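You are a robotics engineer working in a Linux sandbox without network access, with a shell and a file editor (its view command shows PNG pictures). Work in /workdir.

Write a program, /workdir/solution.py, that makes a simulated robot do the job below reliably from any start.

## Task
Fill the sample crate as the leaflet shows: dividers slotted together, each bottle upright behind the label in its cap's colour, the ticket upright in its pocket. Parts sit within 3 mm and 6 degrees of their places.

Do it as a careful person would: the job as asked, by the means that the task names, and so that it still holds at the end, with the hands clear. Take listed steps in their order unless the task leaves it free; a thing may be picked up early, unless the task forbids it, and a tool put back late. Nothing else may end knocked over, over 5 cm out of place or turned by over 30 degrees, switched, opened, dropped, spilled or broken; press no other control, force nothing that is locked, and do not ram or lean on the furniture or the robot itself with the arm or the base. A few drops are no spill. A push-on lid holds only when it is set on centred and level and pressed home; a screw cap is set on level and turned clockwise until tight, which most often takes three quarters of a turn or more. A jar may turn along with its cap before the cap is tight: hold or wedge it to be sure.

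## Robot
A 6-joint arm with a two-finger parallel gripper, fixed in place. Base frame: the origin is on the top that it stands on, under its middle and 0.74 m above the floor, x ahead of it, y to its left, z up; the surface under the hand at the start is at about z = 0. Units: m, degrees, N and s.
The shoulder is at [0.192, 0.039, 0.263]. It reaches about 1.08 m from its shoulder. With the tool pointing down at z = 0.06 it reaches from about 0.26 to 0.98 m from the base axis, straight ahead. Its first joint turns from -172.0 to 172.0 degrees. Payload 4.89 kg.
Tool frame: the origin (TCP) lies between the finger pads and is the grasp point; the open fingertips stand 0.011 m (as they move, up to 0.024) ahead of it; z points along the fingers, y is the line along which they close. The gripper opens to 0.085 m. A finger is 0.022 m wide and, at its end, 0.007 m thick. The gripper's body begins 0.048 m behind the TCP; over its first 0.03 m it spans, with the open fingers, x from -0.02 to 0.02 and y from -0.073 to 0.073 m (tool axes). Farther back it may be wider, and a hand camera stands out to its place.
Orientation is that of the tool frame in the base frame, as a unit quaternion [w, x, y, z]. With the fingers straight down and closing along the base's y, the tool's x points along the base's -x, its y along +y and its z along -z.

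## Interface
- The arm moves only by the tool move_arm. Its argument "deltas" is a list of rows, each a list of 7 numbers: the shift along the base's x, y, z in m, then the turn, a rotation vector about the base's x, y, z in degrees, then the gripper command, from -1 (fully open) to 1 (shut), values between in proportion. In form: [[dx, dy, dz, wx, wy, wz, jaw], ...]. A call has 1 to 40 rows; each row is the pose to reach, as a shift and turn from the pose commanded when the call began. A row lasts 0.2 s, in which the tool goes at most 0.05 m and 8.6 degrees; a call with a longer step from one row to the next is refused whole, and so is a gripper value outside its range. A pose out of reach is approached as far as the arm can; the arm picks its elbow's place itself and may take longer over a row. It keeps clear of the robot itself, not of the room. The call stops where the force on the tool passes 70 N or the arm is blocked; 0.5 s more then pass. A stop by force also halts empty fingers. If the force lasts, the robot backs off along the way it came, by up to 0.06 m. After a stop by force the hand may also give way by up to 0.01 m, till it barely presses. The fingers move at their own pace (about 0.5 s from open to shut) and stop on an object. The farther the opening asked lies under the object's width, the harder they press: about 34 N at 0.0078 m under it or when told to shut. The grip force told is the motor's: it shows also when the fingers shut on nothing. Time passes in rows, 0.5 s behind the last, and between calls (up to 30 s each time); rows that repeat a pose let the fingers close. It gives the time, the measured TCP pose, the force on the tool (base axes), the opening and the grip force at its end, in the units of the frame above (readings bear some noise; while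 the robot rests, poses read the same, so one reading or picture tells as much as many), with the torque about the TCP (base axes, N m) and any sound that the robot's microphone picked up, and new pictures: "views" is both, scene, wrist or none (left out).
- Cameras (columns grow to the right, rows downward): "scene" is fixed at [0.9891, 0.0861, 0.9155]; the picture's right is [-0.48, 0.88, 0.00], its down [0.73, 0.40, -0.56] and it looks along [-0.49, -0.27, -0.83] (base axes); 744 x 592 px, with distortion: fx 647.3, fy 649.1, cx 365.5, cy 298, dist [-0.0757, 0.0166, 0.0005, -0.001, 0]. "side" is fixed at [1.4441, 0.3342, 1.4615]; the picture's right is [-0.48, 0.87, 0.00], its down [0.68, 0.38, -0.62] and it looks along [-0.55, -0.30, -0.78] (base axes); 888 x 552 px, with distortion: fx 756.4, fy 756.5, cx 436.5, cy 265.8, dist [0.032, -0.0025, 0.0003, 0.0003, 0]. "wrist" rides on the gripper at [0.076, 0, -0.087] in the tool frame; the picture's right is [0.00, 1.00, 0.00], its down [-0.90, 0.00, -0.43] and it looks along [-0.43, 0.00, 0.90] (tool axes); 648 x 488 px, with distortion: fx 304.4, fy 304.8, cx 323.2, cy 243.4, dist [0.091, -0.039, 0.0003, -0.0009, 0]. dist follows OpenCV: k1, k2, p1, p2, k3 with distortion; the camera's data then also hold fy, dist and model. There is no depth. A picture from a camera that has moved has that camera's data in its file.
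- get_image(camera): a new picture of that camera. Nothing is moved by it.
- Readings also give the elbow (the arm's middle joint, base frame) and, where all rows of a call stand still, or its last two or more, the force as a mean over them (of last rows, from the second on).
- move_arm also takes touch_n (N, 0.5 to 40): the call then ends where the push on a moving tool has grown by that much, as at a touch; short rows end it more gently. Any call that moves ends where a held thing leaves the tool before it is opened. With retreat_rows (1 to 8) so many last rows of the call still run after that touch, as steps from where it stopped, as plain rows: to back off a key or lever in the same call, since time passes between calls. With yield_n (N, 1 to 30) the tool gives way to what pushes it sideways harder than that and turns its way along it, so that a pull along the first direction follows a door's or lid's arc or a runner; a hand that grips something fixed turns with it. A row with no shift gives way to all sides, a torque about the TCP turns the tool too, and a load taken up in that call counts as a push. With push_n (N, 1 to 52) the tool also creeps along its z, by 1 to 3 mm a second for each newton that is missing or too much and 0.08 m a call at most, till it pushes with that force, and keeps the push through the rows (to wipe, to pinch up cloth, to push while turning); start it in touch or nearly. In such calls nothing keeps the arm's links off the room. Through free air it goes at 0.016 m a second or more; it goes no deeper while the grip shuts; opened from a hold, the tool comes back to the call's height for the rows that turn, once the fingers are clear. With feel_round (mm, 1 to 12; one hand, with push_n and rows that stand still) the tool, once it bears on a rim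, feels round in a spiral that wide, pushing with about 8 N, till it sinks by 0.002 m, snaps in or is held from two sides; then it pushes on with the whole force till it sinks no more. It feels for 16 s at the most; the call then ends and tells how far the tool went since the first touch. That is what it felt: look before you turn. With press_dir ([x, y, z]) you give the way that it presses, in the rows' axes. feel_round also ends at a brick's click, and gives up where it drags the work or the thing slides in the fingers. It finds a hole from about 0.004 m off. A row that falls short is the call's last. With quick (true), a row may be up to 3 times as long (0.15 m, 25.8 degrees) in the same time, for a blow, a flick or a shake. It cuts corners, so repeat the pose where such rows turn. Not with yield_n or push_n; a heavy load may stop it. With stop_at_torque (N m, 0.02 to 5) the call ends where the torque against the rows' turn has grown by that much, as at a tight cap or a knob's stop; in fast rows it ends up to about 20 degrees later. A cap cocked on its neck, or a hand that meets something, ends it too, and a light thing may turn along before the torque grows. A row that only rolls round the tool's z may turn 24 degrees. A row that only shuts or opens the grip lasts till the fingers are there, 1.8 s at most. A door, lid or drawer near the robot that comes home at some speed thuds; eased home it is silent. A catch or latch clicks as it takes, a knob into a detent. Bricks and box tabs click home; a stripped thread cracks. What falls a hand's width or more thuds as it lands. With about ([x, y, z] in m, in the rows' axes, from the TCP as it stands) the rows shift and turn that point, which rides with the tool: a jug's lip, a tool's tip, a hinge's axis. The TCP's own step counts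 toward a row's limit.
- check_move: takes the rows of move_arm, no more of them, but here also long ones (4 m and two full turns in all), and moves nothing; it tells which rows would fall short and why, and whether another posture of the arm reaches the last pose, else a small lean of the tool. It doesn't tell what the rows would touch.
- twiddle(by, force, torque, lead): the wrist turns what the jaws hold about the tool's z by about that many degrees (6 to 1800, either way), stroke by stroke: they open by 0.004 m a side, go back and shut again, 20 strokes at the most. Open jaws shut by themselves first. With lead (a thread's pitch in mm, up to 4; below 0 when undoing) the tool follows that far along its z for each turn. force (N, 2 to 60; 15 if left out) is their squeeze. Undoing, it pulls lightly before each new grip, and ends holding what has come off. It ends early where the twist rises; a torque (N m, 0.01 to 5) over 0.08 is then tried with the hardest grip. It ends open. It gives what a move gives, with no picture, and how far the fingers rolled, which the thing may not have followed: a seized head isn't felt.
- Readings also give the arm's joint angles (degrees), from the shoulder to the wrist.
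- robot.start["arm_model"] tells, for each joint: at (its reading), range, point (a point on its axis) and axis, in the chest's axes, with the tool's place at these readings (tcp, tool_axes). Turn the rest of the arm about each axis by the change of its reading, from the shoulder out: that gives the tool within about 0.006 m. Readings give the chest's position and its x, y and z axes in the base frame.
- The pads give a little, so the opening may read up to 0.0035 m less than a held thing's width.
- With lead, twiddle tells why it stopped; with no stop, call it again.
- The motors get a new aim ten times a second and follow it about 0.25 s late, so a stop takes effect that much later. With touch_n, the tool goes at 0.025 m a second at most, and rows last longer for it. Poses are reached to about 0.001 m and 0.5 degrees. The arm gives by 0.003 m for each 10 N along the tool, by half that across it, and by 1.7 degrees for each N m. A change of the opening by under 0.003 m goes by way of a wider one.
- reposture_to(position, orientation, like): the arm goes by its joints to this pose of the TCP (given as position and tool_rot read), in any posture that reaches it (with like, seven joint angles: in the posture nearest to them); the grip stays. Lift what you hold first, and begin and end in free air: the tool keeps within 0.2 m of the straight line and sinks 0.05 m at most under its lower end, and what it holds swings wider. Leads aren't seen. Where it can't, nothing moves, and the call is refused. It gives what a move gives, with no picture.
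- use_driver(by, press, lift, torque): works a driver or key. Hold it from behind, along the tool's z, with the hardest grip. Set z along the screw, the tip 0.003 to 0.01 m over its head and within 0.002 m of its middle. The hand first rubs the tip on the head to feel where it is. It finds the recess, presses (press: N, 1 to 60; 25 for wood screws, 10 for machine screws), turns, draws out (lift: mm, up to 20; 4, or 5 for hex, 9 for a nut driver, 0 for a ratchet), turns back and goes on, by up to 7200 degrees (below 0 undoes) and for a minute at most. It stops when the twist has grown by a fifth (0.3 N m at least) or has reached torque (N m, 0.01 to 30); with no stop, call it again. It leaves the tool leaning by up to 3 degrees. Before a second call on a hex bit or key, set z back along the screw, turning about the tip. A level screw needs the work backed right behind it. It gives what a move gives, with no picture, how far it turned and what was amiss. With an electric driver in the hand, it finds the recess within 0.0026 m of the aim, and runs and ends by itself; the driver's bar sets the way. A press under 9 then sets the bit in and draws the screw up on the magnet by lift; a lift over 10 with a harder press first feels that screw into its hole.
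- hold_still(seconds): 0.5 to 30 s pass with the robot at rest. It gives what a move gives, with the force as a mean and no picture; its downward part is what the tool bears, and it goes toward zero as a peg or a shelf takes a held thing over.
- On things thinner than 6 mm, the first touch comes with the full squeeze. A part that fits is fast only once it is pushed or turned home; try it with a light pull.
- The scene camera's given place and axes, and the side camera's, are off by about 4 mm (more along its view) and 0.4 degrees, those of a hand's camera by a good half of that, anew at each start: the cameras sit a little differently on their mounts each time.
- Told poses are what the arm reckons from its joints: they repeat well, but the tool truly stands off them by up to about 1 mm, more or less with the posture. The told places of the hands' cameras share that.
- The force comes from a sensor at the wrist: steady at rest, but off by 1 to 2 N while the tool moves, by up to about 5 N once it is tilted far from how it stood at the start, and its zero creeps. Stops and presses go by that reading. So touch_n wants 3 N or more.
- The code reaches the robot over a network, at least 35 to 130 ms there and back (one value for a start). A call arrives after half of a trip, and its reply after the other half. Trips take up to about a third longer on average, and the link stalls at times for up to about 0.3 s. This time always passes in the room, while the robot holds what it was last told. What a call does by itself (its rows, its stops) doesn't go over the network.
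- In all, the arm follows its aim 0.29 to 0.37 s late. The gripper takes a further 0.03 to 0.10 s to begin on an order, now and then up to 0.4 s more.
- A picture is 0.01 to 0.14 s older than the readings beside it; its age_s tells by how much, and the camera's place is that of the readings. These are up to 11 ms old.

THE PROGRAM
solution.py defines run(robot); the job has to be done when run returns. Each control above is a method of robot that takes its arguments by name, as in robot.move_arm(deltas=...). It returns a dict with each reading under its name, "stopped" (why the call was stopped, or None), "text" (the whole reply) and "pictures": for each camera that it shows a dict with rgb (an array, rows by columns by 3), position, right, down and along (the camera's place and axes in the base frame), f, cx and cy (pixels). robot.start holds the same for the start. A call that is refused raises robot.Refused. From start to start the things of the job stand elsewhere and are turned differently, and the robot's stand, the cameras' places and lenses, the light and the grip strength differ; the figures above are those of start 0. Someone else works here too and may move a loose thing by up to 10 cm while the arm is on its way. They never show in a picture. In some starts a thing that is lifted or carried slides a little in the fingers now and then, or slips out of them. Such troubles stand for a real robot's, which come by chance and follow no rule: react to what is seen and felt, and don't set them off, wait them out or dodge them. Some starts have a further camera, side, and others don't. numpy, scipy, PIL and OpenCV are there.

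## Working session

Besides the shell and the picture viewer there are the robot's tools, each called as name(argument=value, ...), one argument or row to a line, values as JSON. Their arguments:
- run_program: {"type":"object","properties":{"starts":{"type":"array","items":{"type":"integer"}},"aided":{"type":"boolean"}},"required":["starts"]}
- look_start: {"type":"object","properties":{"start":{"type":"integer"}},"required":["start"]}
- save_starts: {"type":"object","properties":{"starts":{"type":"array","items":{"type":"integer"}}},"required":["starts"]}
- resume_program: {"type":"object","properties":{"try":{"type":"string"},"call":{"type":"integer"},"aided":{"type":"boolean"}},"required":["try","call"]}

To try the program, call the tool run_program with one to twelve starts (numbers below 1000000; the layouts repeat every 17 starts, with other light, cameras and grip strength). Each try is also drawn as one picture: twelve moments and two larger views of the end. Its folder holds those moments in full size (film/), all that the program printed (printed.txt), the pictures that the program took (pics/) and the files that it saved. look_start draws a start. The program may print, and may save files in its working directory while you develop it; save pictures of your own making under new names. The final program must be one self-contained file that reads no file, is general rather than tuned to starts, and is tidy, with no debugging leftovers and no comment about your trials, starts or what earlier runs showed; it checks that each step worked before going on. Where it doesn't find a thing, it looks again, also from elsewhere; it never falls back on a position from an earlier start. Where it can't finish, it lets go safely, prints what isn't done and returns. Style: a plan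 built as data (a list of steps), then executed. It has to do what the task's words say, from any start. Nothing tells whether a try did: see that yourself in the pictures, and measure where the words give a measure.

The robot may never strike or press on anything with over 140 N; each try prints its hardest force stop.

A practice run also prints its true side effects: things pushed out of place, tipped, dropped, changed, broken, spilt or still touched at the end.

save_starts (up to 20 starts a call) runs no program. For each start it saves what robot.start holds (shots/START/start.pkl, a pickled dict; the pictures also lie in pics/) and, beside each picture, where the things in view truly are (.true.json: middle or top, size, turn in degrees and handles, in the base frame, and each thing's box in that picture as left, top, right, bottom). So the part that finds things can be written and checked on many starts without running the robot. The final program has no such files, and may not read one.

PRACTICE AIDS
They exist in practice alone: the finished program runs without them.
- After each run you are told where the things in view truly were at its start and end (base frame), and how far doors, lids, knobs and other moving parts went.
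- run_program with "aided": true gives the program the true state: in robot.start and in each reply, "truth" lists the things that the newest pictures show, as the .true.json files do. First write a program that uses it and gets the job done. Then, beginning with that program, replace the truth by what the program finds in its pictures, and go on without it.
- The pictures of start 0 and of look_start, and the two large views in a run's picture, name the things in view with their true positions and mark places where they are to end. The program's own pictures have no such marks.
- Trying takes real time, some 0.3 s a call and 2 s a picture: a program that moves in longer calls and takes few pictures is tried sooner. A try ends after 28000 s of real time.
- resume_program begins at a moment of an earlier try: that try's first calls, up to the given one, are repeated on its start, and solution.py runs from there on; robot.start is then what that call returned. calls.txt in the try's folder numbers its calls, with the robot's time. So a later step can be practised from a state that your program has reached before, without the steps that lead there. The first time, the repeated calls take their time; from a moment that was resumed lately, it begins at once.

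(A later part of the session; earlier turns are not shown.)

View /workdir/v/m0.png

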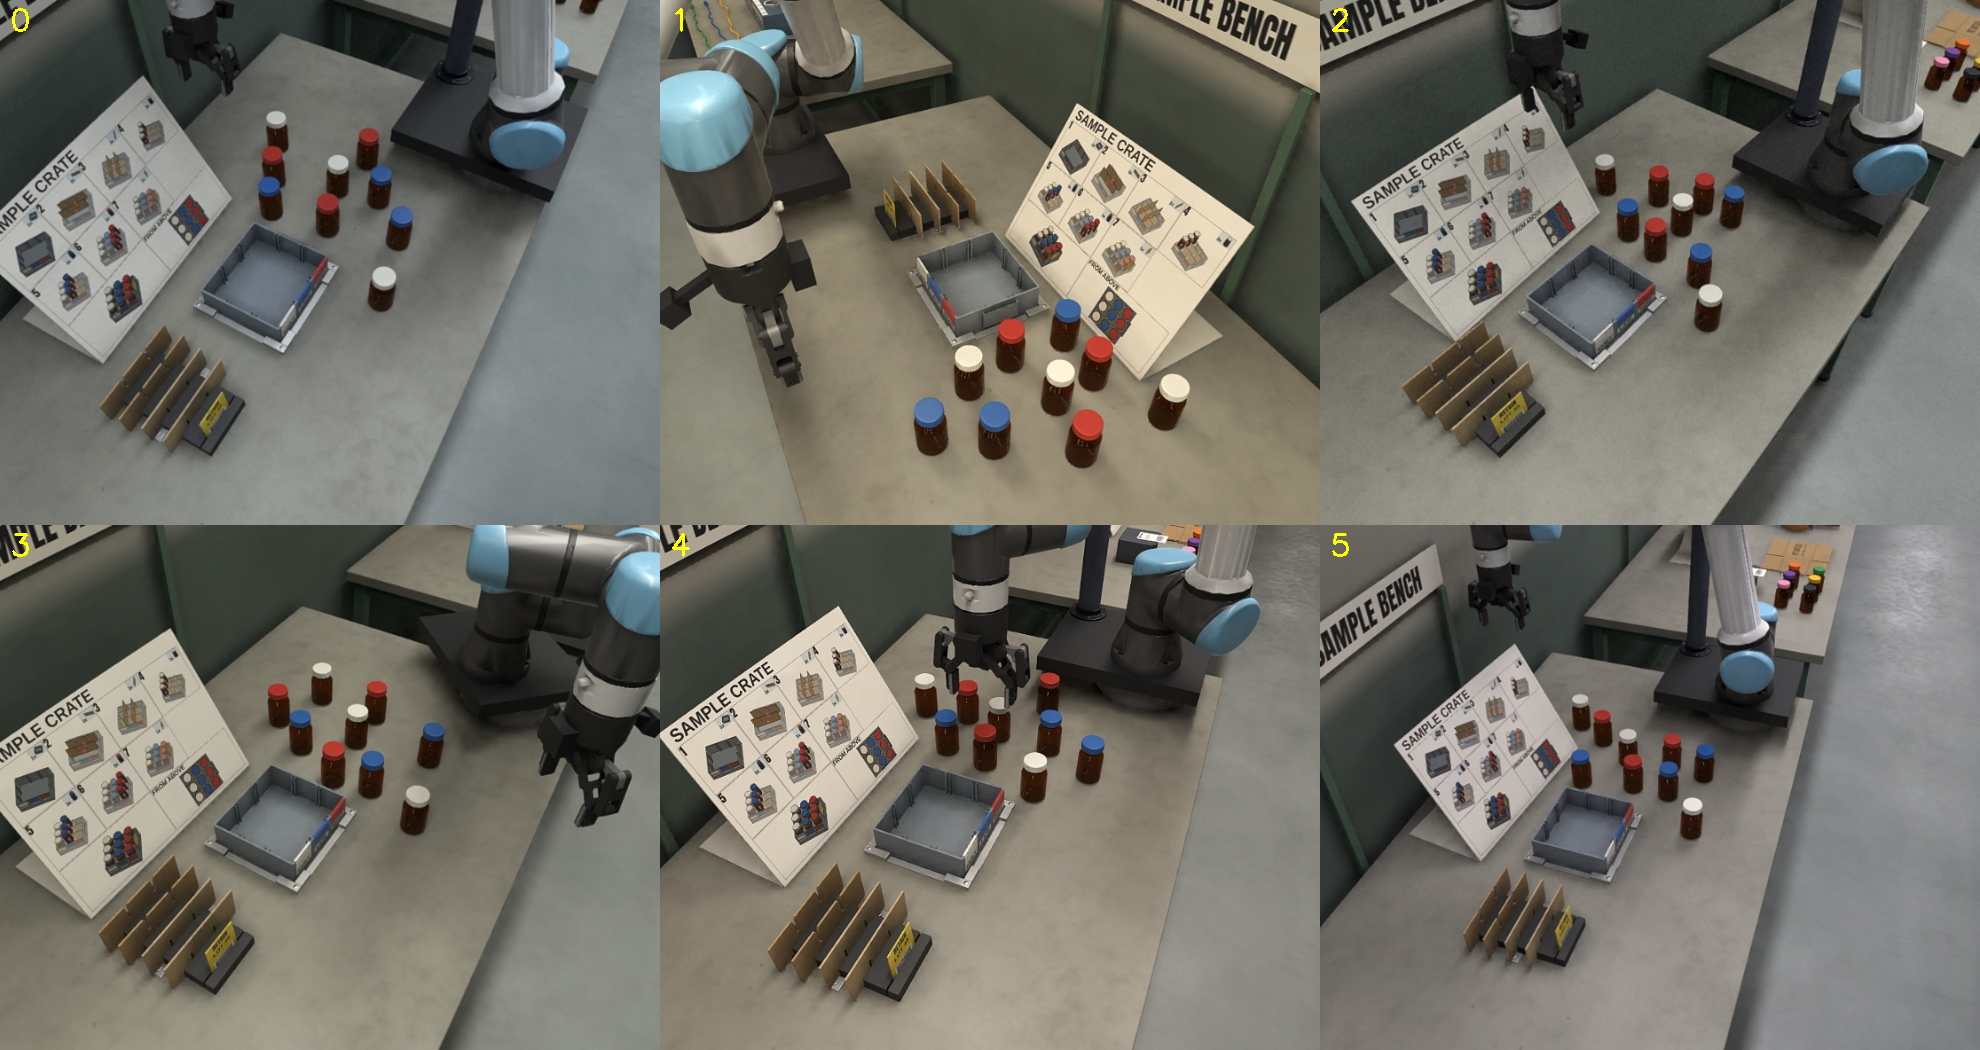

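View /workdir/v/m1.png

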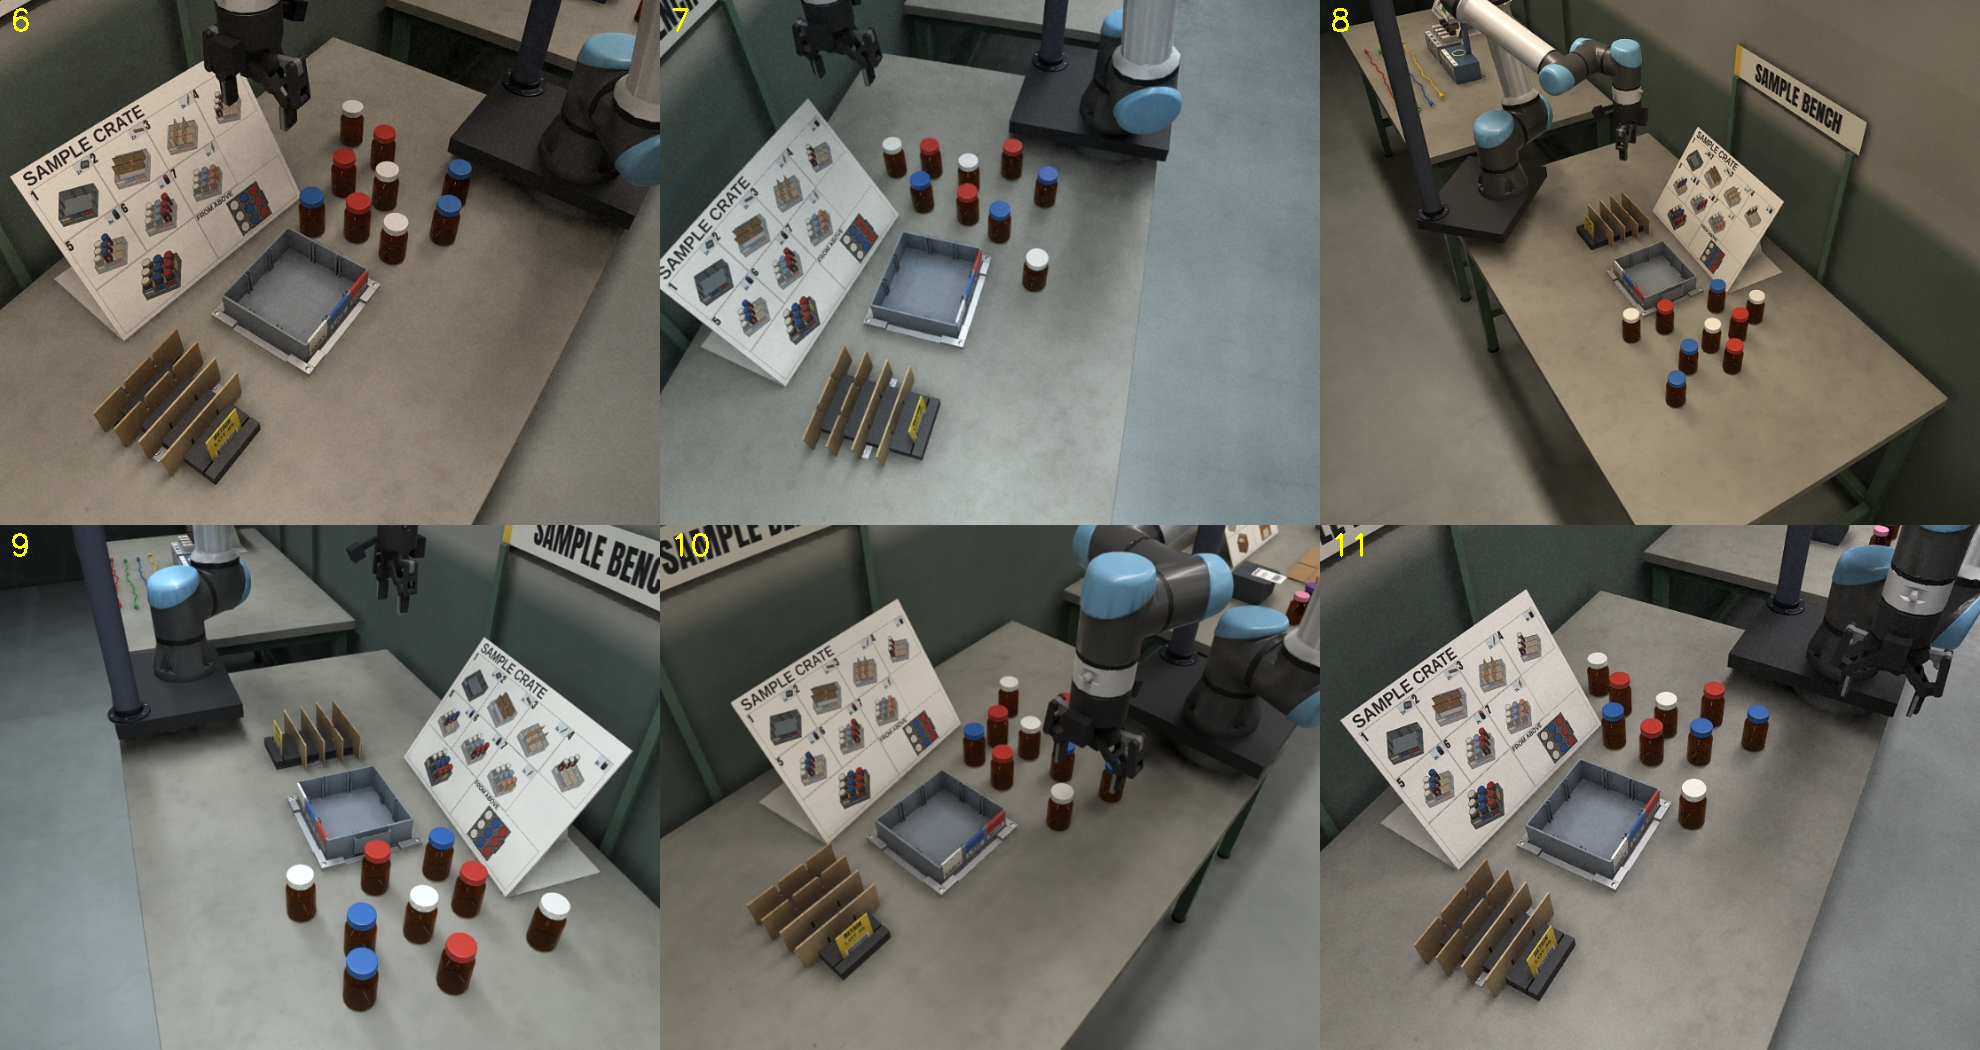

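View /workdir/v/m2.png

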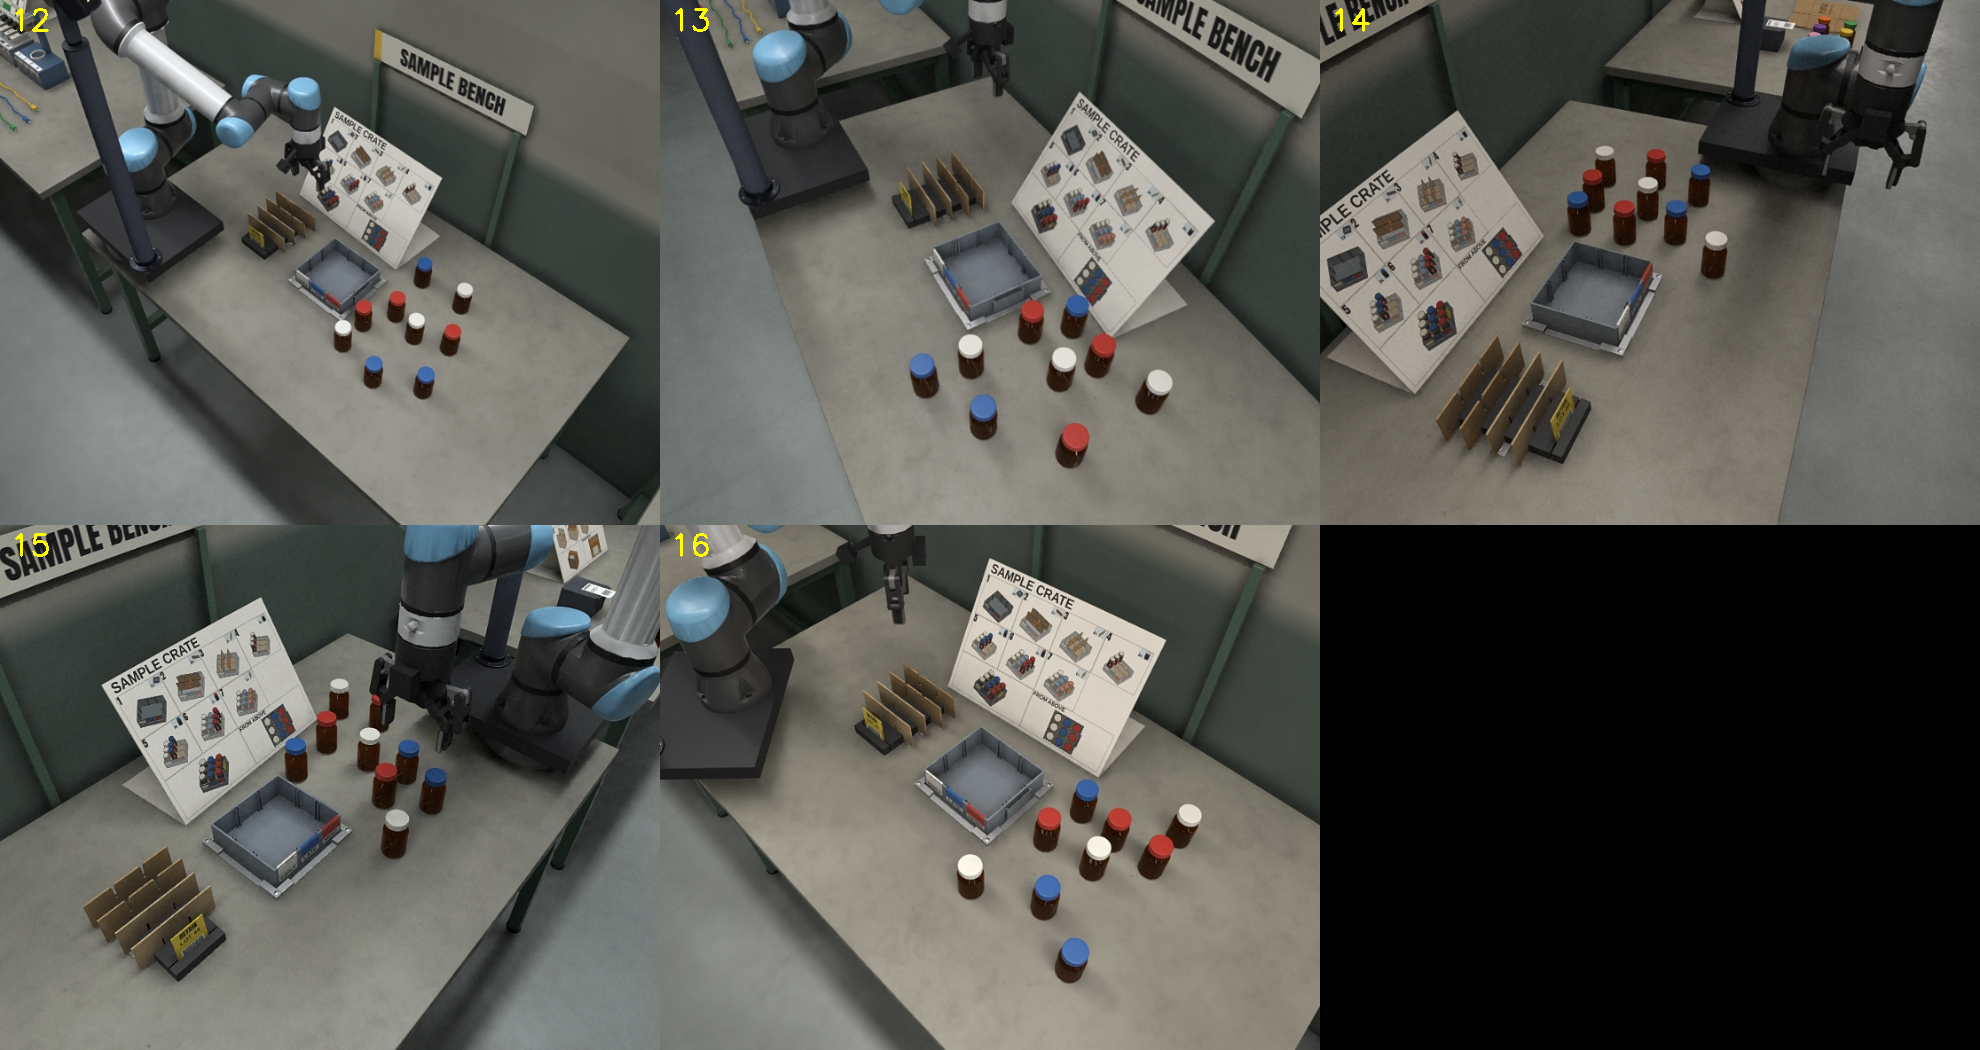

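```bash
cd /workdir; cat > dev/tr.py <<'E'
import json,glob
for s in range(17):
    th={}
    for c in ['scene','side','wrist']:
        for t in json.load(open(f'shots/{s}/pics/000_{c}.true.json'))['things']:
            th[(t['name'],tuple(t['centre']))]=t
    print('== ',s)
    for k,t in sorted(th.items()):
        if 'bottle' in t['name']: continue
        print('  ',t['name'],t['centre'],t['size'],t['yaw'],t['tilt'],t['foot_top_z'], {k:v for k,v in t.items() if k not in('name','centre','size','yaw','tilt','foot_top_z','box')} or '')
    b=[t for k,t in sorted(th.items()) if 'bottle' in t['name']]
    print('  ',len(b),{tuple(t['size']) for t in b},' '.join(f"{t['name'].split('-')[0]}{t['centre'][:2]}" for t in b))
E
python3 dev/tr.py
```

```text
==  0
   leaflet [0.615, -0.546, 0.133] [0.42, 0.193, 0.265] -178.0 0 [0.0, 0.265] 
   long divider [0.81, -0.365, 0.036] [0.167, 0.003, 0.062] -180.0 0 [0.005, 0.067] 
   long divider [0.81, -0.325, 0.036] [0.167, 0.003, 0.062] -180.0 0 [0.005, 0.067] 
   lot ticket [0.81, -0.206, 0.04] [0.06, 0.002, 0.07] -180.0 3 [0.005, 0.075] 
   sample crate [0.547, -0.275, 0.028] [0.183, 0.164, 0.056] -180.0 0 [0.0, 0.056] 
   short divider [0.81, -0.285, 0.037] [0.155, 0.003, 0.062] 180.0 0 [0.006, 0.068] 
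   short divider [0.81, -0.245, 0.036] [0.155, 0.003, 0.062] -180.0 0 [0.005, 0.067] 
   9 {(0.047, 0.047, 0.088)} blue[0.26, -0.186] blue[0.335, -0.107] blue[0.392, -0.364] red[0.175, -0.255] red[0.317, -0.403] red[0.374, -0.243] white[0.224, -0.451] white[0.275, -0.274] white[0.473, -0.077]
==  1
   long divider [0.325, -0.29, 0.036] [0.167, 0.003, 0.062] -90.0 0 [0.005, 0.067] 
   long divider [0.365, -0.29, 0.036] [0.167, 0.003, 0.062] -90.0 0 [0.005, 0.067] 
   lot ticket [0.206, -0.29, 0.04] [0.06, 0.002, 0.07] -90.0 3 [0.005, 0.075] 
   short divider [0.245, -0.29, 0.036] [0.155, 0.003, 0.062] -90.0 0 [0.005, 0.067] 
   short divider [0.285, -0.29, 0.037] [0.155, 0.003, 0.062] -90.0 0 [0.006, 0.068] 
   9 {(0.047, 0.047, 0.088)} blue[0.076, -0.797] blue[0.154, -0.845] blue[0.353, -0.726] red[0.25, -0.721] red[0.26, -0.915] red[0.351, -0.815] white[0.167, -0.739] white[0.274, -0.825] white[0.406, -0.924]
==  2
   leaflet [0.615, -0.473, 0.133] [0.42, 0.193, 0.265] -176.0 0 [0.0, 0.265] 
   long divider [0.86, -0.315, 0.036] [0.167, 0.003, 0.062] -180.0 0 [0.005, 0.067] 
   long divider [0.86, -0.275, 0.036] [0.167, 0.003, 0.062] -180.0 0 [0.005, 0.067] 
   lot ticket [0.86, -0.156, 0.04] [0.06, 0.002, 0.07] -180.0 3 [0.005, 0.075] 
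   sample crate [0.597, -0.225, 0.028] [0.183, 0.164, 0.056] -180.0 0 [0.0, 0.056] 
   short divider [0.86, -0.235, 0.037] [0.155, 0.003, 0.062] 180.0 0 [0.006, 0.068] 
   short divider [0.86, -0.195, 0.036] [0.155, 0.003, 0.062] -180.0 0 [0.005, 0.067] 
   9 {(0.047, 0.047, 0.088)} blue[0.238, -0.154] blue[0.41, -0.3] blue[0.419, -0.111] red[0.243, -0.226] red[0.284, -0.317] red[0.419, -0.22] white[0.326, -0.222] white[0.33, -0.434] white[0.493, -0.039]
==  3
   long divider [0.802, 0.414, 0.036] [0.167, 0.003, 0.062] -135.0 0 [0.005, 0.067] 
   long divider [0.831, 0.386, 0.036] [0.167, 0.003, 0.062] -135.0 0 [0.005, 0.067] 
   lot ticket [0.719, 0.498, 0.04] [0.06, 0.002, 0.07] -135.0 3 [0.005, 0.075] 
   short divider [0.746, 0.47, 0.036] [0.155, 0.003, 0.062] -135.0 0 [0.005, 0.067] 
   short divider [0.774, 0.442, 0.037] [0.155, 0.003, 0.062] -135.0 0 [0.006, 0.068] 
   9 {(0.047, 0.047, 0.088)} blue[0.261, 0.161] blue[0.4, 0.21] blue[0.502, 0.062] red[0.326, 0.006] red[0.463, 0.168] red[0.528, -0.035] white[0.352, 0.314] white[0.388, 0.071] white[0.421, -0.086]
==  4
   leaflet [0.601, -0.487, 0.133] [0.42, 0.193, 0.265] 177.0 0 [0.0, 0.265] 
   long divider [0.86, -0.315, 0.036] [0.167, 0.003, 0.062] 180.0 0 [0.005, 0.067] 
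   long divider [0.86, -0.275, 0.036] [0.167, 0.003, 0.062] 180.0 0 [0.005, 0.067] 
   lot ticket [0.86, -0.156, 0.04] [0.06, 0.002, 0.07] 180.0 3 [0.005, 0.075] 
   sample crate [0.597, -0.225, 0.028] [0.183, 0.164, 0.056] 180.0 0 [0.0, 0.056] 
   short divider [0.86, -0.235, 0.037] [0.155, 0.003, 0.062] 180.0 0 [0.006, 0.068] 
   short divider [0.86, -0.195, 0.036] [0.155, 0.003, 0.062] 180.0 0 [0.005, 0.067] 
   9 {(0.047, 0.047, 0.088)} blue[0.324, -0.124] blue[0.368, -0.029] blue[0.403, -0.311] red[0.201, -0.169] red[0.294, -0.315] red[0.415, -0.224] white[0.307, -0.408] white[0.325, -0.232] white[0.457, -0.109]
==  5
   leaflet [0.516, -0.48, 0.133] [0.42, 0.193, 0.265] 174.0 0 [0.0, 0.265] 
   long divider [0.86, -0.315, 0.036] [0.167, 0.003, 0.062] -180.0 0 [0.005, 0.067] 
   long divider [0.86, -0.275, 0.036] [0.167, 0.003, 0.062] -180.0 0 [0.005, 0.067] 
   lot ticket [0.86, -0.156, 0.04] [0.06, 0.002, 0.07] -180.0 3 [0.005, 0.075] 
   short divider [0.86, -0.235, 0.037] [0.155, 0.003, 0.062] 180.0 0 [0.006, 0.068] 
   short divider [0.86, -0.195, 0.036] [0.155, 0.003, 0.062] -180.0 0 [0.005, 0.067] 
   9 {(0.047, 0.047, 0.088)} blue[0.322, -0.034] blue[0.411, -0.096] blue[0.434, -0.301] red[0.271, -0.311] red[0.308, -0.118] red[0.412, -0.181] white[0.225, -0.389] white[0.325, -0.224] white[0.51, -0.013]
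==  6
   leaflet [0.549, -0.528, 0.133] [0.42, 0.193, 0.265] 174.0 0 [0.0, 0.265] 
   long divider [0.81, -0.365, 0.036] [0.167, 0.003, 0.062] -180.0 0 [0.005, 0.067] 
   long divider [0.81, -0.325, 0.036] [0.167, 0.003, 0.062] -180.0 0 [0.005, 0.067] 
   lot ticket [0.81, -0.206, 0.04] [0.06, 0.002, 0.07] -180.0 3 [0.005, 0.075] 
   sample crate [0.547, -0.275, 0.028] [0.183, 0.164, 0.056] -180.0 0 [0.0, 0.056] 
   short divider [0.81, -0.285, 0.037] [0.155, 0.003, 0.062] 180.0 0 [0.006, 0.068] 
   short divider [0.81, -0.245, 0.036] [0.155, 0.003, 0.062] -180.0 0 [0.005, 0.067] 
   9 {(0.047, 0.047, 0.088)} blue[0.196, -0.17] blue[0.288, -0.145] blue[0.404, -0.348] red[0.189, -0.331] red[0.289, -0.356] red[0.37, -0.274] white[0.158, -0.422] white[0.275, -0.274] white[0.376, -0.198]
==  7
   leaflet [0.582, -0.523, 0.133] [0.42, 0.193, 0.265] 172.0 0 [0.0, 0.265] 
   long divider [0.81, -0.365, 0.036] [0.167, 0.003, 0.062] -180.0 0 [0.005, 0.067] 
   long divider [0.81, -0.325, 0.036] [0.167, 0.003, 0.062] -180.0 0 [0.005, 0.067] 
   lot ticket [0.81, -0.206, 0.04] [0.06, 0.002, 0.07] -180.0 3 [0.005, 0.075] 
   sample crate [0.547, -0.275, 0.028] [0.183, 0.164, 0.056] -180.0 0 [0.0, 0.056] 
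   short divider [0.81, -0.285, 0.037] [0.155, 0.003, 0.062] 180.0 0 [0.006, 0.068] 
   short divider [0.81, -0.245, 0.036] [0.155, 0.003, 0.062] -180.0 0 [0.005, 0.067] 
   9 {(0.047, 0.047, 0.088)} blue[0.269, -0.106] blue[0.349, -0.355] blue[0.385, -0.178] red[0.208, -0.194] red[0.251, -0.368] red[0.358, -0.253] white[0.268, -0.447] white[0.275, -0.274] white[0.48, -0.084]
==  8
   leaflet [0.715, 0.026, 0.133] [0.42, 0.193, 0.265] -48.0 0 [0.0, 0.265] 
   long divider [0.435, 0.025, 0.036] [0.167, 0.003, 0.062] -45.0 0 [0.005, 0.067] 
   long divider [0.463, 0.053, 0.036] [0.167, 0.003, 0.062] -45.0 0 [0.005, 0.067] 
   lot ticket [0.351, -0.059, 0.04] [0.06, 0.002, 0.07] -45.0 3 [0.005, 0.075] 
   sample crate [0.586, -0.197, 0.028] [0.183, 0.164, 0.056] -45.0 0 [0.0, 0.056] 
   short divider [0.378, -0.032, 0.036] [0.155, 0.003, 0.062] -45.0 0 [0.005, 0.067] 
   short divider [0.406, -0.004, 0.037] [0.155, 0.003, 0.062] -45.0 0 [0.006, 0.068] 
   9 {(0.047, 0.047, 0.088)} blue[0.727, -0.571] blue[0.735, -0.47] blue[0.766, -0.249] red[0.651, -0.357] red[0.837, -0.337] red[0.84, -0.442] white[0.575, -0.406] white[0.777, -0.39] white[0.87, -0.264]
==  9
   leaflet [0.548, -0.607, 0.133] [0.42, 0.193, 0.265] -93.0 0 [0.0, 0.265] 
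   long divider [0.325, -0.29, 0.036] [0.167, 0.003, 0.062] -90.0 0 [0.005, 0.067] 
   long divider [0.365, -0.29, 0.036] [0.167, 0.003, 0.062] -90.0 0 [0.005, 0.067] 
   lot ticket [0.206, -0.29, 0.04] [0.06, 0.002, 0.07] -90.0 3 [0.005, 0.075] 
   sample crate [0.275, -0.553, 0.028] [0.183, 0.164, 0.056] -90.0 0 [0.0, 0.056] 
   short divider [0.245, -0.29, 0.036] [0.155, 0.003, 0.062] -90.0 0 [0.005, 0.067] 
   short divider [0.285, -0.29, 0.037] [0.155, 0.003, 0.062] -90.0 0 [0.006, 0.068] 
   9 {(0.047, 0.047, 0.088)} blue[0.147, -0.896] blue[0.176, -0.825] blue[0.362, -0.721] red[0.25, -0.714] red[0.281, -0.919] red[0.369, -0.807] white[0.118, -0.725] white[0.274, -0.825] white[0.446, -0.904]
==  10
   long divider [0.86, -0.365, 0.036] [0.167, 0.003, 0.062] -180.0 0 [0.005, 0.067] 
   long divider [0.86, -0.325, 0.036] [0.167, 0.003, 0.062] -180.0 0 [0.005, 0.067] 
   lot ticket [0.86, -0.206, 0.04] [0.06, 0.002, 0.07] -180.0 3 [0.005, 0.075] 
   sample crate [0.597, -0.275, 0.028] [0.183, 0.164, 0.056] -180.0 0 [0.0, 0.056] 
   short divider [0.86, -0.285, 0.037] [0.155, 0.003, 0.062] 180.0 0 [0.006, 0.068] 
   short divider [0.86, -0.245, 0.036] [0.155, 0.003, 0.062] -180.0 0 [0.005, 0.067] 
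   9 {(0.047, 0.047, 0.088)} blue[0.311, -0.091] blue[0.328, -0.199] blue[0.411, -0.363] red[0.206, -0.283] red[0.335, -0.364] red[0.425, -0.276] white[0.238, -0.413] white[0.32, -0.289] white[0.437, -0.127]
==  11
   long divider [0.86, -0.365, 0.036] [0.167, 0.003, 0.062] 180.0 0 [0.005, 0.067] 
   long divider [0.86, -0.325, 0.036] [0.167, 0.003, 0.062] 180.0 0 [0.005, 0.067] 
   lot ticket [0.86, -0.206, 0.04] [0.06, 0.002, 0.07] 180.0 3 [0.005, 0.075] 
   short divider [0.86, -0.285, 0.037] [0.155, 0.003, 0.062] 180.0 0 [0.006, 0.068] 
   short divider [0.86, -0.245, 0.036] [0.155, 0.003, 0.062] 180.0 0 [0.005, 0.067] 
   9 {(0.047, 0.047, 0.088)} blue[0.279, -0.102] blue[0.364, -0.183] blue[0.4, -0.35] red[0.253, -0.204] red[0.31, -0.385] red[0.407, -0.264] white[0.273, -0.459] white[0.325, -0.274] white[0.512, -0.132]
==  12
   leaflet [0.529, -0.44, 0.133] [0.42, 0.193, 0.265] -94.0 0 [0.0, 0.265] 
   long divider [0.325, -0.29, 0.036] [0.167, 0.003, 0.062] -90.0 0 [0.005, 0.067] 
   long divider [0.365, -0.29, 0.036] [0.167, 0.003, 0.062] -90.0 0 [0.005, 0.067] 
   lot ticket [0.206, -0.29, 0.04] [0.06, 0.002, 0.07] -90.0 3 [0.005, 0.075] 
   sample crate [0.275, -0.553, 0.028] [0.183, 0.164, 0.056] -90.0 0 [0.0, 0.056] 
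   short divider [0.245, -0.29, 0.036] [0.155, 0.003, 0.062] -90.0 0 [0.005, 0.067] 
   short divider [0.285, -0.29, 0.037] [0.155, 0.003, 0.062] -90.0 0 [0.006, 0.068] 
   9 {(0.047, 0.047, 0.088)} blue[0.103, -0.83] blue[0.166, -0.941] blue[0.436, -0.725] red[0.213, -0.7] red[0.295, -0.744] red[0.31, -0.913] white[0.129, -0.704] white[0.274, -0.825] white[0.439, -0.857]
==  13
   leaflet [0.521, -0.596, 0.133] [0.42, 0.193, 0.265] -93.0 0 [0.0, 0.265] 
   long divider [0.325, -0.29, 0.036] [0.167, 0.003, 0.062] -90.0 0 [0.005, 0.067] 
   long divider [0.365, -0.29, 0.036] [0.167, 0.003, 0.062] -90.0 0 [0.005, 0.067] 
   lot ticket [0.206, -0.29, 0.04] [0.06, 0.002, 0.07] -90.0 3 [0.005, 0.075] 
   sample crate [0.275, -0.553, 0.028] [0.183, 0.164, 0.056] -90.0 0 [0.0, 0.056] 
   short divider [0.245, -0.29, 0.036] [0.155, 0.003, 0.062] -90.0 0 [0.005, 0.067] 
   short divider [0.285, -0.29, 0.037] [0.155, 0.003, 0.062] -90.0 0 [0.006, 0.068] 
   9 {(0.047, 0.047, 0.088)} blue[0.058, -0.721] blue[0.113, -0.838] blue[0.362, -0.745] red[0.216, -0.949] red[0.282, -0.715] red[0.354, -0.837] white[0.148, -0.727] white[0.277, -0.826] white[0.393, -0.94]
==  14
   long divider [0.86, -0.365, 0.036] [0.167, 0.003, 0.062] 180.0 0 [0.005, 0.067] 
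   long divider [0.86, -0.325, 0.036] [0.167, 0.003, 0.062] 180.0 0 [0.005, 0.067] 
   lot ticket [0.86, -0.206, 0.04] [0.06, 0.002, 0.07] 180.0 3 [0.005, 0.075] 
   short divider [0.86, -0.285, 0.037] [0.155, 0.003, 0.062] 180.0 0 [0.006, 0.068] 
   short divider [0.86, -0.245, 0.036] [0.155, 0.003, 0.062] 180.0 0 [0.005, 0.067] 
   9 {(0.047, 0.047, 0.088)} blue[0.239, -0.185] blue[0.379, -0.193] blue[0.422, -0.39] red[0.214, -0.295] red[0.339, -0.395] red[0.417, -0.29] white[0.243, -0.408] white[0.325, -0.274] white[0.445, -0.093]
==  15
   long divider [0.86, -0.315, 0.036] [0.167, 0.003, 0.062] -180.0 0 [0.005, 0.067] 
   long divider [0.86, -0.275, 0.036] [0.167, 0.003, 0.062] -180.0 0 [0.005, 0.067] 
   lot ticket [0.86, -0.156, 0.04] [0.06, 0.002, 0.07] -180.0 3 [0.005, 0.075] 
   sample crate [0.597, -0.225, 0.028] [0.183, 0.164, 0.056] -180.0 0 [0.0, 0.056] 
   short divider [0.86, -0.235, 0.037] [0.155, 0.003, 0.062] 180.0 0 [0.006, 0.068] 
   short divider [0.86, -0.195, 0.036] [0.155, 0.003, 0.062] -180.0 0 [0.005, 0.067] 
   9 {(0.047, 0.047, 0.088)} blue[0.305, -0.141] blue[0.341, -0.053] blue[0.449, -0.317] red[0.201, -0.288] red[0.339, -0.329] red[0.392, -0.133] white[0.225, -0.388] white[0.325, -0.224] white[0.48, -0.044]
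==  16
   leaflet [0.725, 0.034, 0.133] [0.42, 0.193, 0.265] -41.0 0 [0.0, 0.265] 
   long divider [0.435, 0.024, 0.036] [0.167, 0.003, 0.062] -45.0 0 [0.005, 0.067] 
   long divider [0.463, 0.053, 0.036] [0.167, 0.003, 0.062] -45.0 0 [0.005, 0.067] 
   lot ticket [0.351, -0.059, 0.04] [0.06, 0.002, 0.07] -45.0 3 [0.005, 0.075] 
   sample crate [0.586, -0.197, 0.028] [0.183, 0.164, 0.056] -45.0 0 [0.0, 0.056] 
   short divider [0.378, -0.032, 0.036] [0.155, 0.003, 0.062] -45.0 0 [0.005, 0.067] 
   short divider [0.406, -0.004, 0.037] [0.155, 0.003, 0.062] -45.0 0 [0.006, 0.068] 
   9 {(0.047, 0.047, 0.088)} blue[0.683, -0.463] blue[0.716, -0.572] blue[0.773, -0.266] red[0.697, -0.327] red[0.823, -0.331] red[0.886, -0.389] white[0.556, -0.421] white[0.777, -0.39] white[0.952, -0.325]
```

```bash
cd /workdir; cat > dev/base.py <<'E'
import numpy as np, cv2, pickle
from scipy.spatial.transform import Rotation as Rot
DOWN=np.diag([-1.,1,-1])
def rz(d): return Rot.from_euler('z',d,degrees=True).as_matrix()
def q2m(q): return Rot.from_quat([q[1],q[2],q[3],q[0]]).as_matrix()
class Arm:
    def __init__(s,robot):
        s.r=robot; s.last=robot.start; s.p=np.array(robot.start['position']); s.R=q2m(robot.start['tool_rot']); s.jaw=-1.
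    def go(s,p=None,R=None,jaw=None,step=0.045,hold=0,**kw):
        p=s.p if p is None else np.array(p,float); R=s.R if R is None else R
        if jaw is not None: s.jaw=jaw
        d=p-s.p; w=Rot.from_matrix(R@s.R.T).as_rotvec(degrees=True)
        n=int(max(1,np.ceil(np.linalg.norm(d)/step),np.ceil(np.linalg.norm(w)/8)))
        rows=[[*(d*i/n),*(w*i/n),s.jaw] for i in list(range(1,n+1))+[n]*hold]
        s.last=s.r.move_arm(deltas=[[float(x) for x in r] for r in rows],**kw)
        s.p=p; s.R=R
        return s.last
def look_pose(cam,target,up=(0,0,1)):
    a=np.array(target,float)-cam; a/=np.linalg.norm(a)
    d=np.array(up,float); d=d-a*(a@d); d/=np.linalg.norm(d)
    r=np.cross(d,a)
    C=np.array([[0,1,0],[-.9026,0,-.4306],[-.4306,0,.9026]]).T
    R=np.array([r,d,a]).T@C.T
    R=Rot.from_matrix(R).as_matrix()
    return np.array(cam)-R@np.array([.076,0,-.087]),R
E
cat > dev/e1.py <<'E'
def run(robot):
    A=Arm(robot)
    def shot(p,R,**k):
        r=A.go(p,R,views='wrist',hold=2,**k); print(p, r['text'],'\n'); return r
    A.go([0.35,-0.45,0.34])
    A.go([0.5,-0.28,0.34],rz(-90)@DOWN)
    for x,z in [(0.615,0.33),(0.70,0.31),(0.53,0.31)]:
        p,R=look_pose([x,-0.34,z],[x,-0.6,0.17]); shot(p,R)
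    for x in [0.53,0.70]:
        p,R=look_pose([x,-0.36,0.19],[x,-0.6,0.10]); p[1]=max(p[1],-0.45); shot(p,R)
    A.go([0.6,-0.3,0.25],rz(-90)@DOWN)
    shot([0.547,-0.275,0.15],rz(-90)@DOWN)
    shot([0.547,-0.2,0.10],rz(-90)@DOWN)
    shot([0.6,-0.275,0.15],DOWN)
    shot([0.54,-0.275,0.10],DOWN)
    shot([0.49,-0.275,0.10],DOWN,jaw=1)
    shot([0.62,-0.275,0.10],DOWN)
    shot([0.85,-0.285,0.13],DOWN)
    shot([0.81,-0.285,0.13],rz(-90)@DOWN)
    shot([0.81,-0.2,0.12],rz(-90)@DOWN)
    A.go([0.81,-0.12,0.12])
    p,R=look_pose([0.81,-0.02,0.12],[0.81,-0.25,0.0]); shot(p,R,jaw=-1)
    A.go([0.7,-0.1,0.2],DOWN)
    for j in [-0.5,0,0.5,0.7,0.8,0.9,1]:
        r=A.go(jaw=j,hold=3,views='wrist'); print(j,r['finger_gap'],r['grasp_force'],r['position'])
    print(r.keys()); print(r.get('truth'))
E
cat dev/base.py dev/e1.py > solution.py
```

```text
(no output)
```

run_program(
  starts=[0],
  aided=true,
)

```text
start 0: the program ran to its end; ended at 56 s after 27 calls; force stops 0; side effects: none; picture: runs/002_start0/film.png
truly, at the start (base frame, m): long divider middle [0.81, -0.325, 0.036], turned -180.0 degrees; short divider middle [0.81, -0.245, 0.036], turned -180.0 degrees; long divider middle [0.81, -0.365, 0.036], turned -180.0 degrees; short divider middle [0.81, -0.285, 0.037], turned 180.0 degrees; lot ticket middle [0.81, -0.206, 0.04], turned -180.0 degrees; white-capped bottle middle [0.275, -0.274, 0.044], turned -20.0 degrees; white-capped bottle middle [0.473, -0.077, 0.044], turned 149.0 degrees; white-capped bottle middle [0.224, -0.451, 0.044], turned 104.0 degrees; blue-capped bottle middle [0.335, -0.107, 0.044], turned -100.0 degrees; blue-capped bottle middle [0.392, -0.364, 0.044], turned 64.0 degrees; blue-capped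 bottle middle [0.26, -0.186, 0.044], turned -129.0 degrees; red-capped bottle middle [0.374, -0.243, 0.044], turned -88.0 degrees; red-capped bottle middle [0.317, -0.403, 0.044], turned 88.0 degrees; red-capped bottle middle [0.175, -0.255, 0.044], turned -7.0 degrees; leaflet middle [0.615, -0.546, 0.133], turned -178.0 degrees; sample crate middle [0.547, -0.275, 0.028], turned -180.0 degrees
truly, at the end (base frame, m): long divider middle [0.81, -0.325, 0.036], turned -180.0 degrees; short divider middle [0.81, -0.245, 0.036], turned -180.0 degrees; long divider middle [0.81, -0.365, 0.036], turned -180.0 degrees; short divider middle [0.81, -0.285, 0.037], turned 180.0 degrees; lot ticket middle [0.81, -0.206, 0.04], turned -180.0 degrees; white-capped bottle middle [0.275, -0.274, 0.044], turned -20.0 degrees; white-capped bottle middle [0.473, -0.077, 0.044], turned 149.0 degrees; white-capped bottle middle [0.224, -0.451, 0.044], turned 104.0 degrees; blue-capped bottle middle [0.335, -0.107, 0.044], turned -100.0 degrees; blue-capped bottle middle [0.392, -0.364, 0.044], turned 64.0 degrees; blue-capped bottle middle [0.26, -0.186, 0.044], turned -129.0 degrees; red-capped bottle middle [0.374, -0.243, 0.044], turned -88.0 degrees; red-capped bottle middle [0.317, -0.403, 0.044], turned 88.0 degrees; red-capped bottle middle [0.175, -0.255, 0.044], turned -7.0 degrees; sample crate middle [0.547, -0.275, 0.028], turned -180.0 degrees
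.6998, -0.0998, 0.1998]
dict_keys(['stopped', 'text', 'time', 'position', 'tool_rot', 'contact_force', 'mean force', 'torque', 'finger_gap', 'grasp_force', 'joint angles', 'elbow', "joints allow a turn about the tool's z of", 'chest position', 'chest axes', 'truth', 'pictures'])
[{'name': 'long divider', 'centre': [0.81, -0.325, 0.036], 'size': [0.167, 0.003, 0.062], 'yaw': -180.0, 'tilt': 0, 'foot_top_z': [0.005, 0.067]}, {'name': 'short divider', 'centre': [0.81, -0.245, 0.036], 'size': [0.155, 0.003, 0.062], 'yaw': -180.0, 'tilt': 0, 'foot_top_z': [0.005, 0.067]}, {'name': 'long divider', 'centre': [0.81, -0.365, 0.036], 'size': [0.167, 0.003, 0.062], 'yaw': -180.0, 'tilt': 0, 'foot_top_z': [0.005, 0.067]}, {'name': 'short divider', 'centre': [0.81, -0.285, 0.037], 'size': [0.155, 0.003, 0.062], 'yaw': 180.0, 'tilt': 0, 'foot_top_z': [0.006, 0.068]}, {'name': 'lot ticket', 'centre': [0.81, -0.206, 0.04], 'size': [0.06, 0.002, 0.07], 'yaw': -180.0, 'tilt': 3, 'foot_top_z': [0.005, 0.075]}, {'name': 'white-capped bottle', 'centre': [0.275, -0.274, 0.044], 'size': [0.047, 0.047, 0.088], 'yaw': -20.0, 'tilt': 0, 'foot_top_z': [0.0, 0.088]}, {'name': 'white-capped bottle', 'centre': [0.473, -0.077, 0.044], 'size': [0.047, 0.047, 0.088], 'yaw': 149.0, 'tilt': 0, 'foot_top_z': [0.0, 0.088]}, {'name': 'white-capped bottle', 'centre': [0.224, -0.451, 0.044], 'size': [0.047, 0.047, 0.088], 'yaw': 104.0, 'tilt': 0, 'foot_top_z': [0.0, 0.088]}, {'name': 'blue-capped bottle', 'centre': [0.335, -0.107, 0.044], 'size': [0.047, 0.047, 0.088], 'yaw': -100.0, 'tilt': 0, 'foot_top_z': [0.0, 0.088]}, {'name': 'blue-capped bottle', 'centre': [0.392, -0.364, 0.044], 'size': [0.047, 0.047, 0.088], 'yaw': 64.0, 'tilt': 0, 'foot_top_z': [0.0, 0.088]}, {'name': 'blue-capped bottle', 'centre':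 [0.26, -0.186, 0.044], 'size': [0.047, 0.047, 0.088], 'yaw': -129.0, 'tilt': 0, 'foot_top_z': [0.0, 0.088]}, {'name': 'red-capped bottle', 'centre': [0.374, -0.243, 0.044], 'size': [0.047, 0.047, 0.088], 'yaw': -88.0, 'tilt': 0, 'foot_top_z': [0.0, 0.088]}, {'name': 'red-capped bottle', 'centre': [0.317, -0.403, 0.044], 'size': [0.047, 0.047, 0.088], 'yaw': 88.0, 'tilt': 0, 'foot_top_z': [0.0, 0.088]}, {'name': 'red-capped bottle', 'centre': [0.175, -0.255, 0.044], 'size': [0.047, 0.047, 0.088], 'yaw': -7.0, 'tilt': 0, 'foot_top_z': [0.0, 0.088]}, {'name': 'sample crate', 'centre': [0.547, -0.275, 0.028], 'size': [0.183, 0.164, 0.056], 'yaw': -180.0, 'tilt': 0, 'foot_top_z': [0.0, 0.056]}]
```

```bash
cd /workdir; ls runs/002_start0 runs/002_start0/pics; head -c 3500 runs/002_start0/printed.txt; tail -n 10 runs/002_start0/printed.txt | cut -c1-200; cat runs/002_start0/calls.txt | cut -c1-200
```

```text
runs/002_start0:
calls.txt
film
film.png
pics
printed.txt
solution.py

runs/002_start0/pics:
000_scene.json
000_scene.png
000_side.json
000_side.png
000_wrist.json
000_wrist.png
003_wrist.json
003_wrist.png
005_wrist.json
005_wrist.png
006_wrist.json
006_wrist.png
007_wrist.json
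007_wrist.png
009_wrist.json
009_wrist.png
011_wrist.json
011_wrist.png
013_wrist.json
013_wrist.png
014_wrist.json
014_wrist.png
016_wrist.json
016_wrist.png
017_wrist.json
017_wrist.png
018_wrist.json
018_wrist.png
020_wrist.json
020_wrist.png
021_wrist.json
021_wrist.png
023_wrist.json
023_wrist.png
025_wrist.json
025_wrist.png
028_wrist.json
028_wrist.png
030_wrist.json
030_wrist.png
031_wrist.json
031_wrist.png
032_wrist.json
032_wrist.png
034_wrist.json
034_wrist.png
035_wrist.json
035_wrist.png
036_wrist.json
036_wrist.png
[ 0.615      -0.45106078  0.29821158] time: 6.8
position: [0.615, -0.4505, 0.2982]
tool_rot: [0.198, 0.679, 0.678, -0.2]
contact_force: [-1.0, 0.1, 1.0]
mean force: [-0.28, -1.24, 1.07]
torque: [0.1, -0.09, 0.04]
finger_gap: 0.0851
grasp_force: 0.1
joint angles: [-42.0, 26.2, 0.0, 91.5, 140.8, 113.8, 43.2]
elbow: [0.2042, -0.12, 0.6451]
joints allow a turn about the tool's z of: [130.0, -210.0]
chest position: [-0.0, 0.0, 0.2631]
chest axes: [[1.0, 0.0, 0.0], [0.0, 1.0, 0.0], [0.0, 0.0, 1.0]] 

[ 0.7        -0.45270947  0.28467067] time: 8.4
position: [0.7002, -0.4522, 0.2842]
tool_rot: [0.218, 0.671, 0.673, -0.219]
contact_force: [-0.7, -0.3, 0.3]
mean force: [0.22, -0.79, 0.74]
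torque: [0.1, -0.04, 0.01]
finger_gap: 0.0851
grasp_force: 0.1
joint angles: [-36.7, 36.2, 0.0, 78.8, 138.5, 118.1, 47.1]
elbow: [0.266, -0.1439, 0.6058]
joints allow a turn about the tool's z of: [120.0, -220.0]
chest position: [-0.0, 0.0, 0.2631]
chest axes: [[1.0, 0.0, 0.0], [0.0, 1.0, 0.0], [0.0, 0.0, 1.0]] 

[ 0.53       -0.45270947  0.28467067] time: 10.5
position: [0.5298, -0.4528, 0.2851]
tool_rot: [0.22, 0.671, 0.673, -0.219]
contact_force: [0.0, -0.5, 0.4]
mean force: [-1.14, -0.38, 0.44]
torque: [0.15, 0.02, -0.04]
finger_gap: 0.0851
grasp_force: 0.0
joint angles: [-47.2, 19.4, 0.0, 106.6, 154.2, 113.5, 36.6]
elbow: [0.1609, -0.0992, 0.664]
joints allow a turn about the tool's z of: [130.0, -210.0]
chest position: [-0.0, 0.0, 0.2631]
chest axes: [[1.0, 0.0, 0.0], [0.0, 1.0, 0.0], [0.0, 0.0, 1.0]] 

[ 0.53       -0.45        0.18009038] time: 12.3
position: [0.53, -0.4497, 0.1799]
tool_rot: [0.266, 0.654, 0.657, -0.265]
contact_force: [-0.9, -0.8, 1.0]
mean force: [-0.63, -0.97, 1.61]
torque: [0.24, -0.06, 0.04]
finger_gap: 0.0851
grasp_force: 0.1
joint angles: [-45.1, 32.5, 0.0, 113.4, 180.4, 119.4, 35.3]
elbow: [0.2259, -0.157, 0.621]
joints allow a turn about the tool's z of: [140.0, -210.0]
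chest position: [-0.0, 0.0, 0.2631]
chest axes: [[1.0, 0.0, 0.0], [0.0, 1.0, 0.0], [0.0, 0.0, 1.0]] 

[ 0.7        -0.45        0.18009038] time: 14.4
position: [0.7001, -0.4493, 0.1802]
tool_rot: [0.265, 0.654, 0.657, -0.266]
contact_force: [-0.8, -0.8, 1.0]
mean force: [0.08, -1.02, 0.65]
torque: [0.22, -0.05, 0.03]
finger_gap: 0.0851
grasp_force: 0.2
joint angles: [-34.7, 45.3, 0.0, 85.6, 159.8, 124.9, 45.7]
elbow: [0.312, -0.166, 0.562]
joints allow a turn about the tool's z of: [130.0, -220.0]
chest position: [-0.0, 0.0, 0.2631]
chest axes: [[1.0, 0.0, 0.0], [0.0, 1.0, 0.0], [0.0, 0.0, 1.0]] 

[0.547, -0.275, 0.15] time: 18.2
position: [0.547, -0.2746, 0.1502]
tool_rot: [0.0, 0.706, 0.708, -0.001]
contact_force: [0.1, 0.6, -0.1]
mean force: [-0.32, 0.08, 0.04]
torque: [-0.08, 0.03, 0.01]
finger_gap: 0.0851
grasp_force: 0.1
joint angles: [-43.2, 21.4, 0.0, 111.4, 132.8, 90.1, 46.6]
elbow: [0.1779, -0.101, 0.6589]
joints allow a turn about the tool's z of: [120.0, -220.0]
chest position: [-0.0, 0.0, 0.2631]
chest axes: [[1.0, 0.0, 0.0], [0.0, 1.0, 0.0], [0.0, 0.0, 1.0]] 

[0.547, -0.2, 0.1] time: 20.1
position: [0.5468, -0.1998, 0.1003]
tool_rot: [0.0, 0.706, 0.708, -0.001]
contact_force: [-0.7, -0.1, 0.1]
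mean force: [-0.4, 0.19, 0.04]
torque: [0.01, -0.11, 0.01]
finger_gap: 0.0851
grasp_force: 0.0
joint angles: [-37.0, 23.5, 0.0, 118.8, 142.3, 90.1, 52.8]
elbow: [0.2001, -0.0969, 0.653]
joints allow a turn about the tool's z of: [120.0, -220.0]
chest position: [-0.0, 0.0, 0.2631]
chest axes: [[1.0, 0.0, 0.0], [0.0, 1.0, 0.0], [0.0, 0.0, 1.0]] 

[0.6, -0.27
-0.5 0.0644 0.0 [0.6999, -0.0999, 0.2001]
0 0.0423 0.1 [0.6999, -0.0998, 0.2001]
0.5 0.0213 0.1 [0.6999, -0.0998, 0.2]
0.7 0.0123 0.1 [0.6999, -0.0998, 0.2]
0.8 0.0087 0.1 [0.6999, -0.0998, 0.1999]
0.9 0.0045 0.0 [0.6999, -0.0998, 0.1999]
1 0.0 27.0 [0.6998, -0.0998, 0.1998]
dict_keys(['stopped', 'text', 'time', 'position', 'tool_rot', 'contact_force', 'mean force', 'torque', 'finger_gap', 'grasp_force', 'joint angles', 'elbow', "joints allow a turn about the tool's z of"
[{'name': 'long divider', 'centre': [0.81, -0.325, 0.036], 'size': [0.167, 0.003, 0.062], 'yaw': -180.0, 'tilt': 0, 'foot_top_z': [0.005, 0.067]}, {'name': 'short divider', 'centre': [0.81, -0.245, 0.
1 1.4 s move_arm
2 4.6 s move_arm
3 6.8 s move_arm
4 8.4 s move_arm
5 10.5 s move_arm
6 12.3 s move_arm
7 14.4 s move_arm
8 16.4 s move_arm
9 18.2 s move_arm
10 20.1 s move_arm
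11 23.8 s move_arm
12 25.4 s move_arm
13 27.0 s move_arm
14 28.8 s move_arm
15 31.2 s move_arm
16 34.8 s move_arm
17 36.5 s move_arm
18 37.7 s move_arm
19 39.9 s move_arm
20 43.1 s move_arm
21 44.9 s move_arm
22 46.7 s move_arm
23 48.6 s move_arm
24 50.4 s move_arm
25 52.0 s move_arm
26 54.0 s move_arm
27 55.6 s move_arm
```

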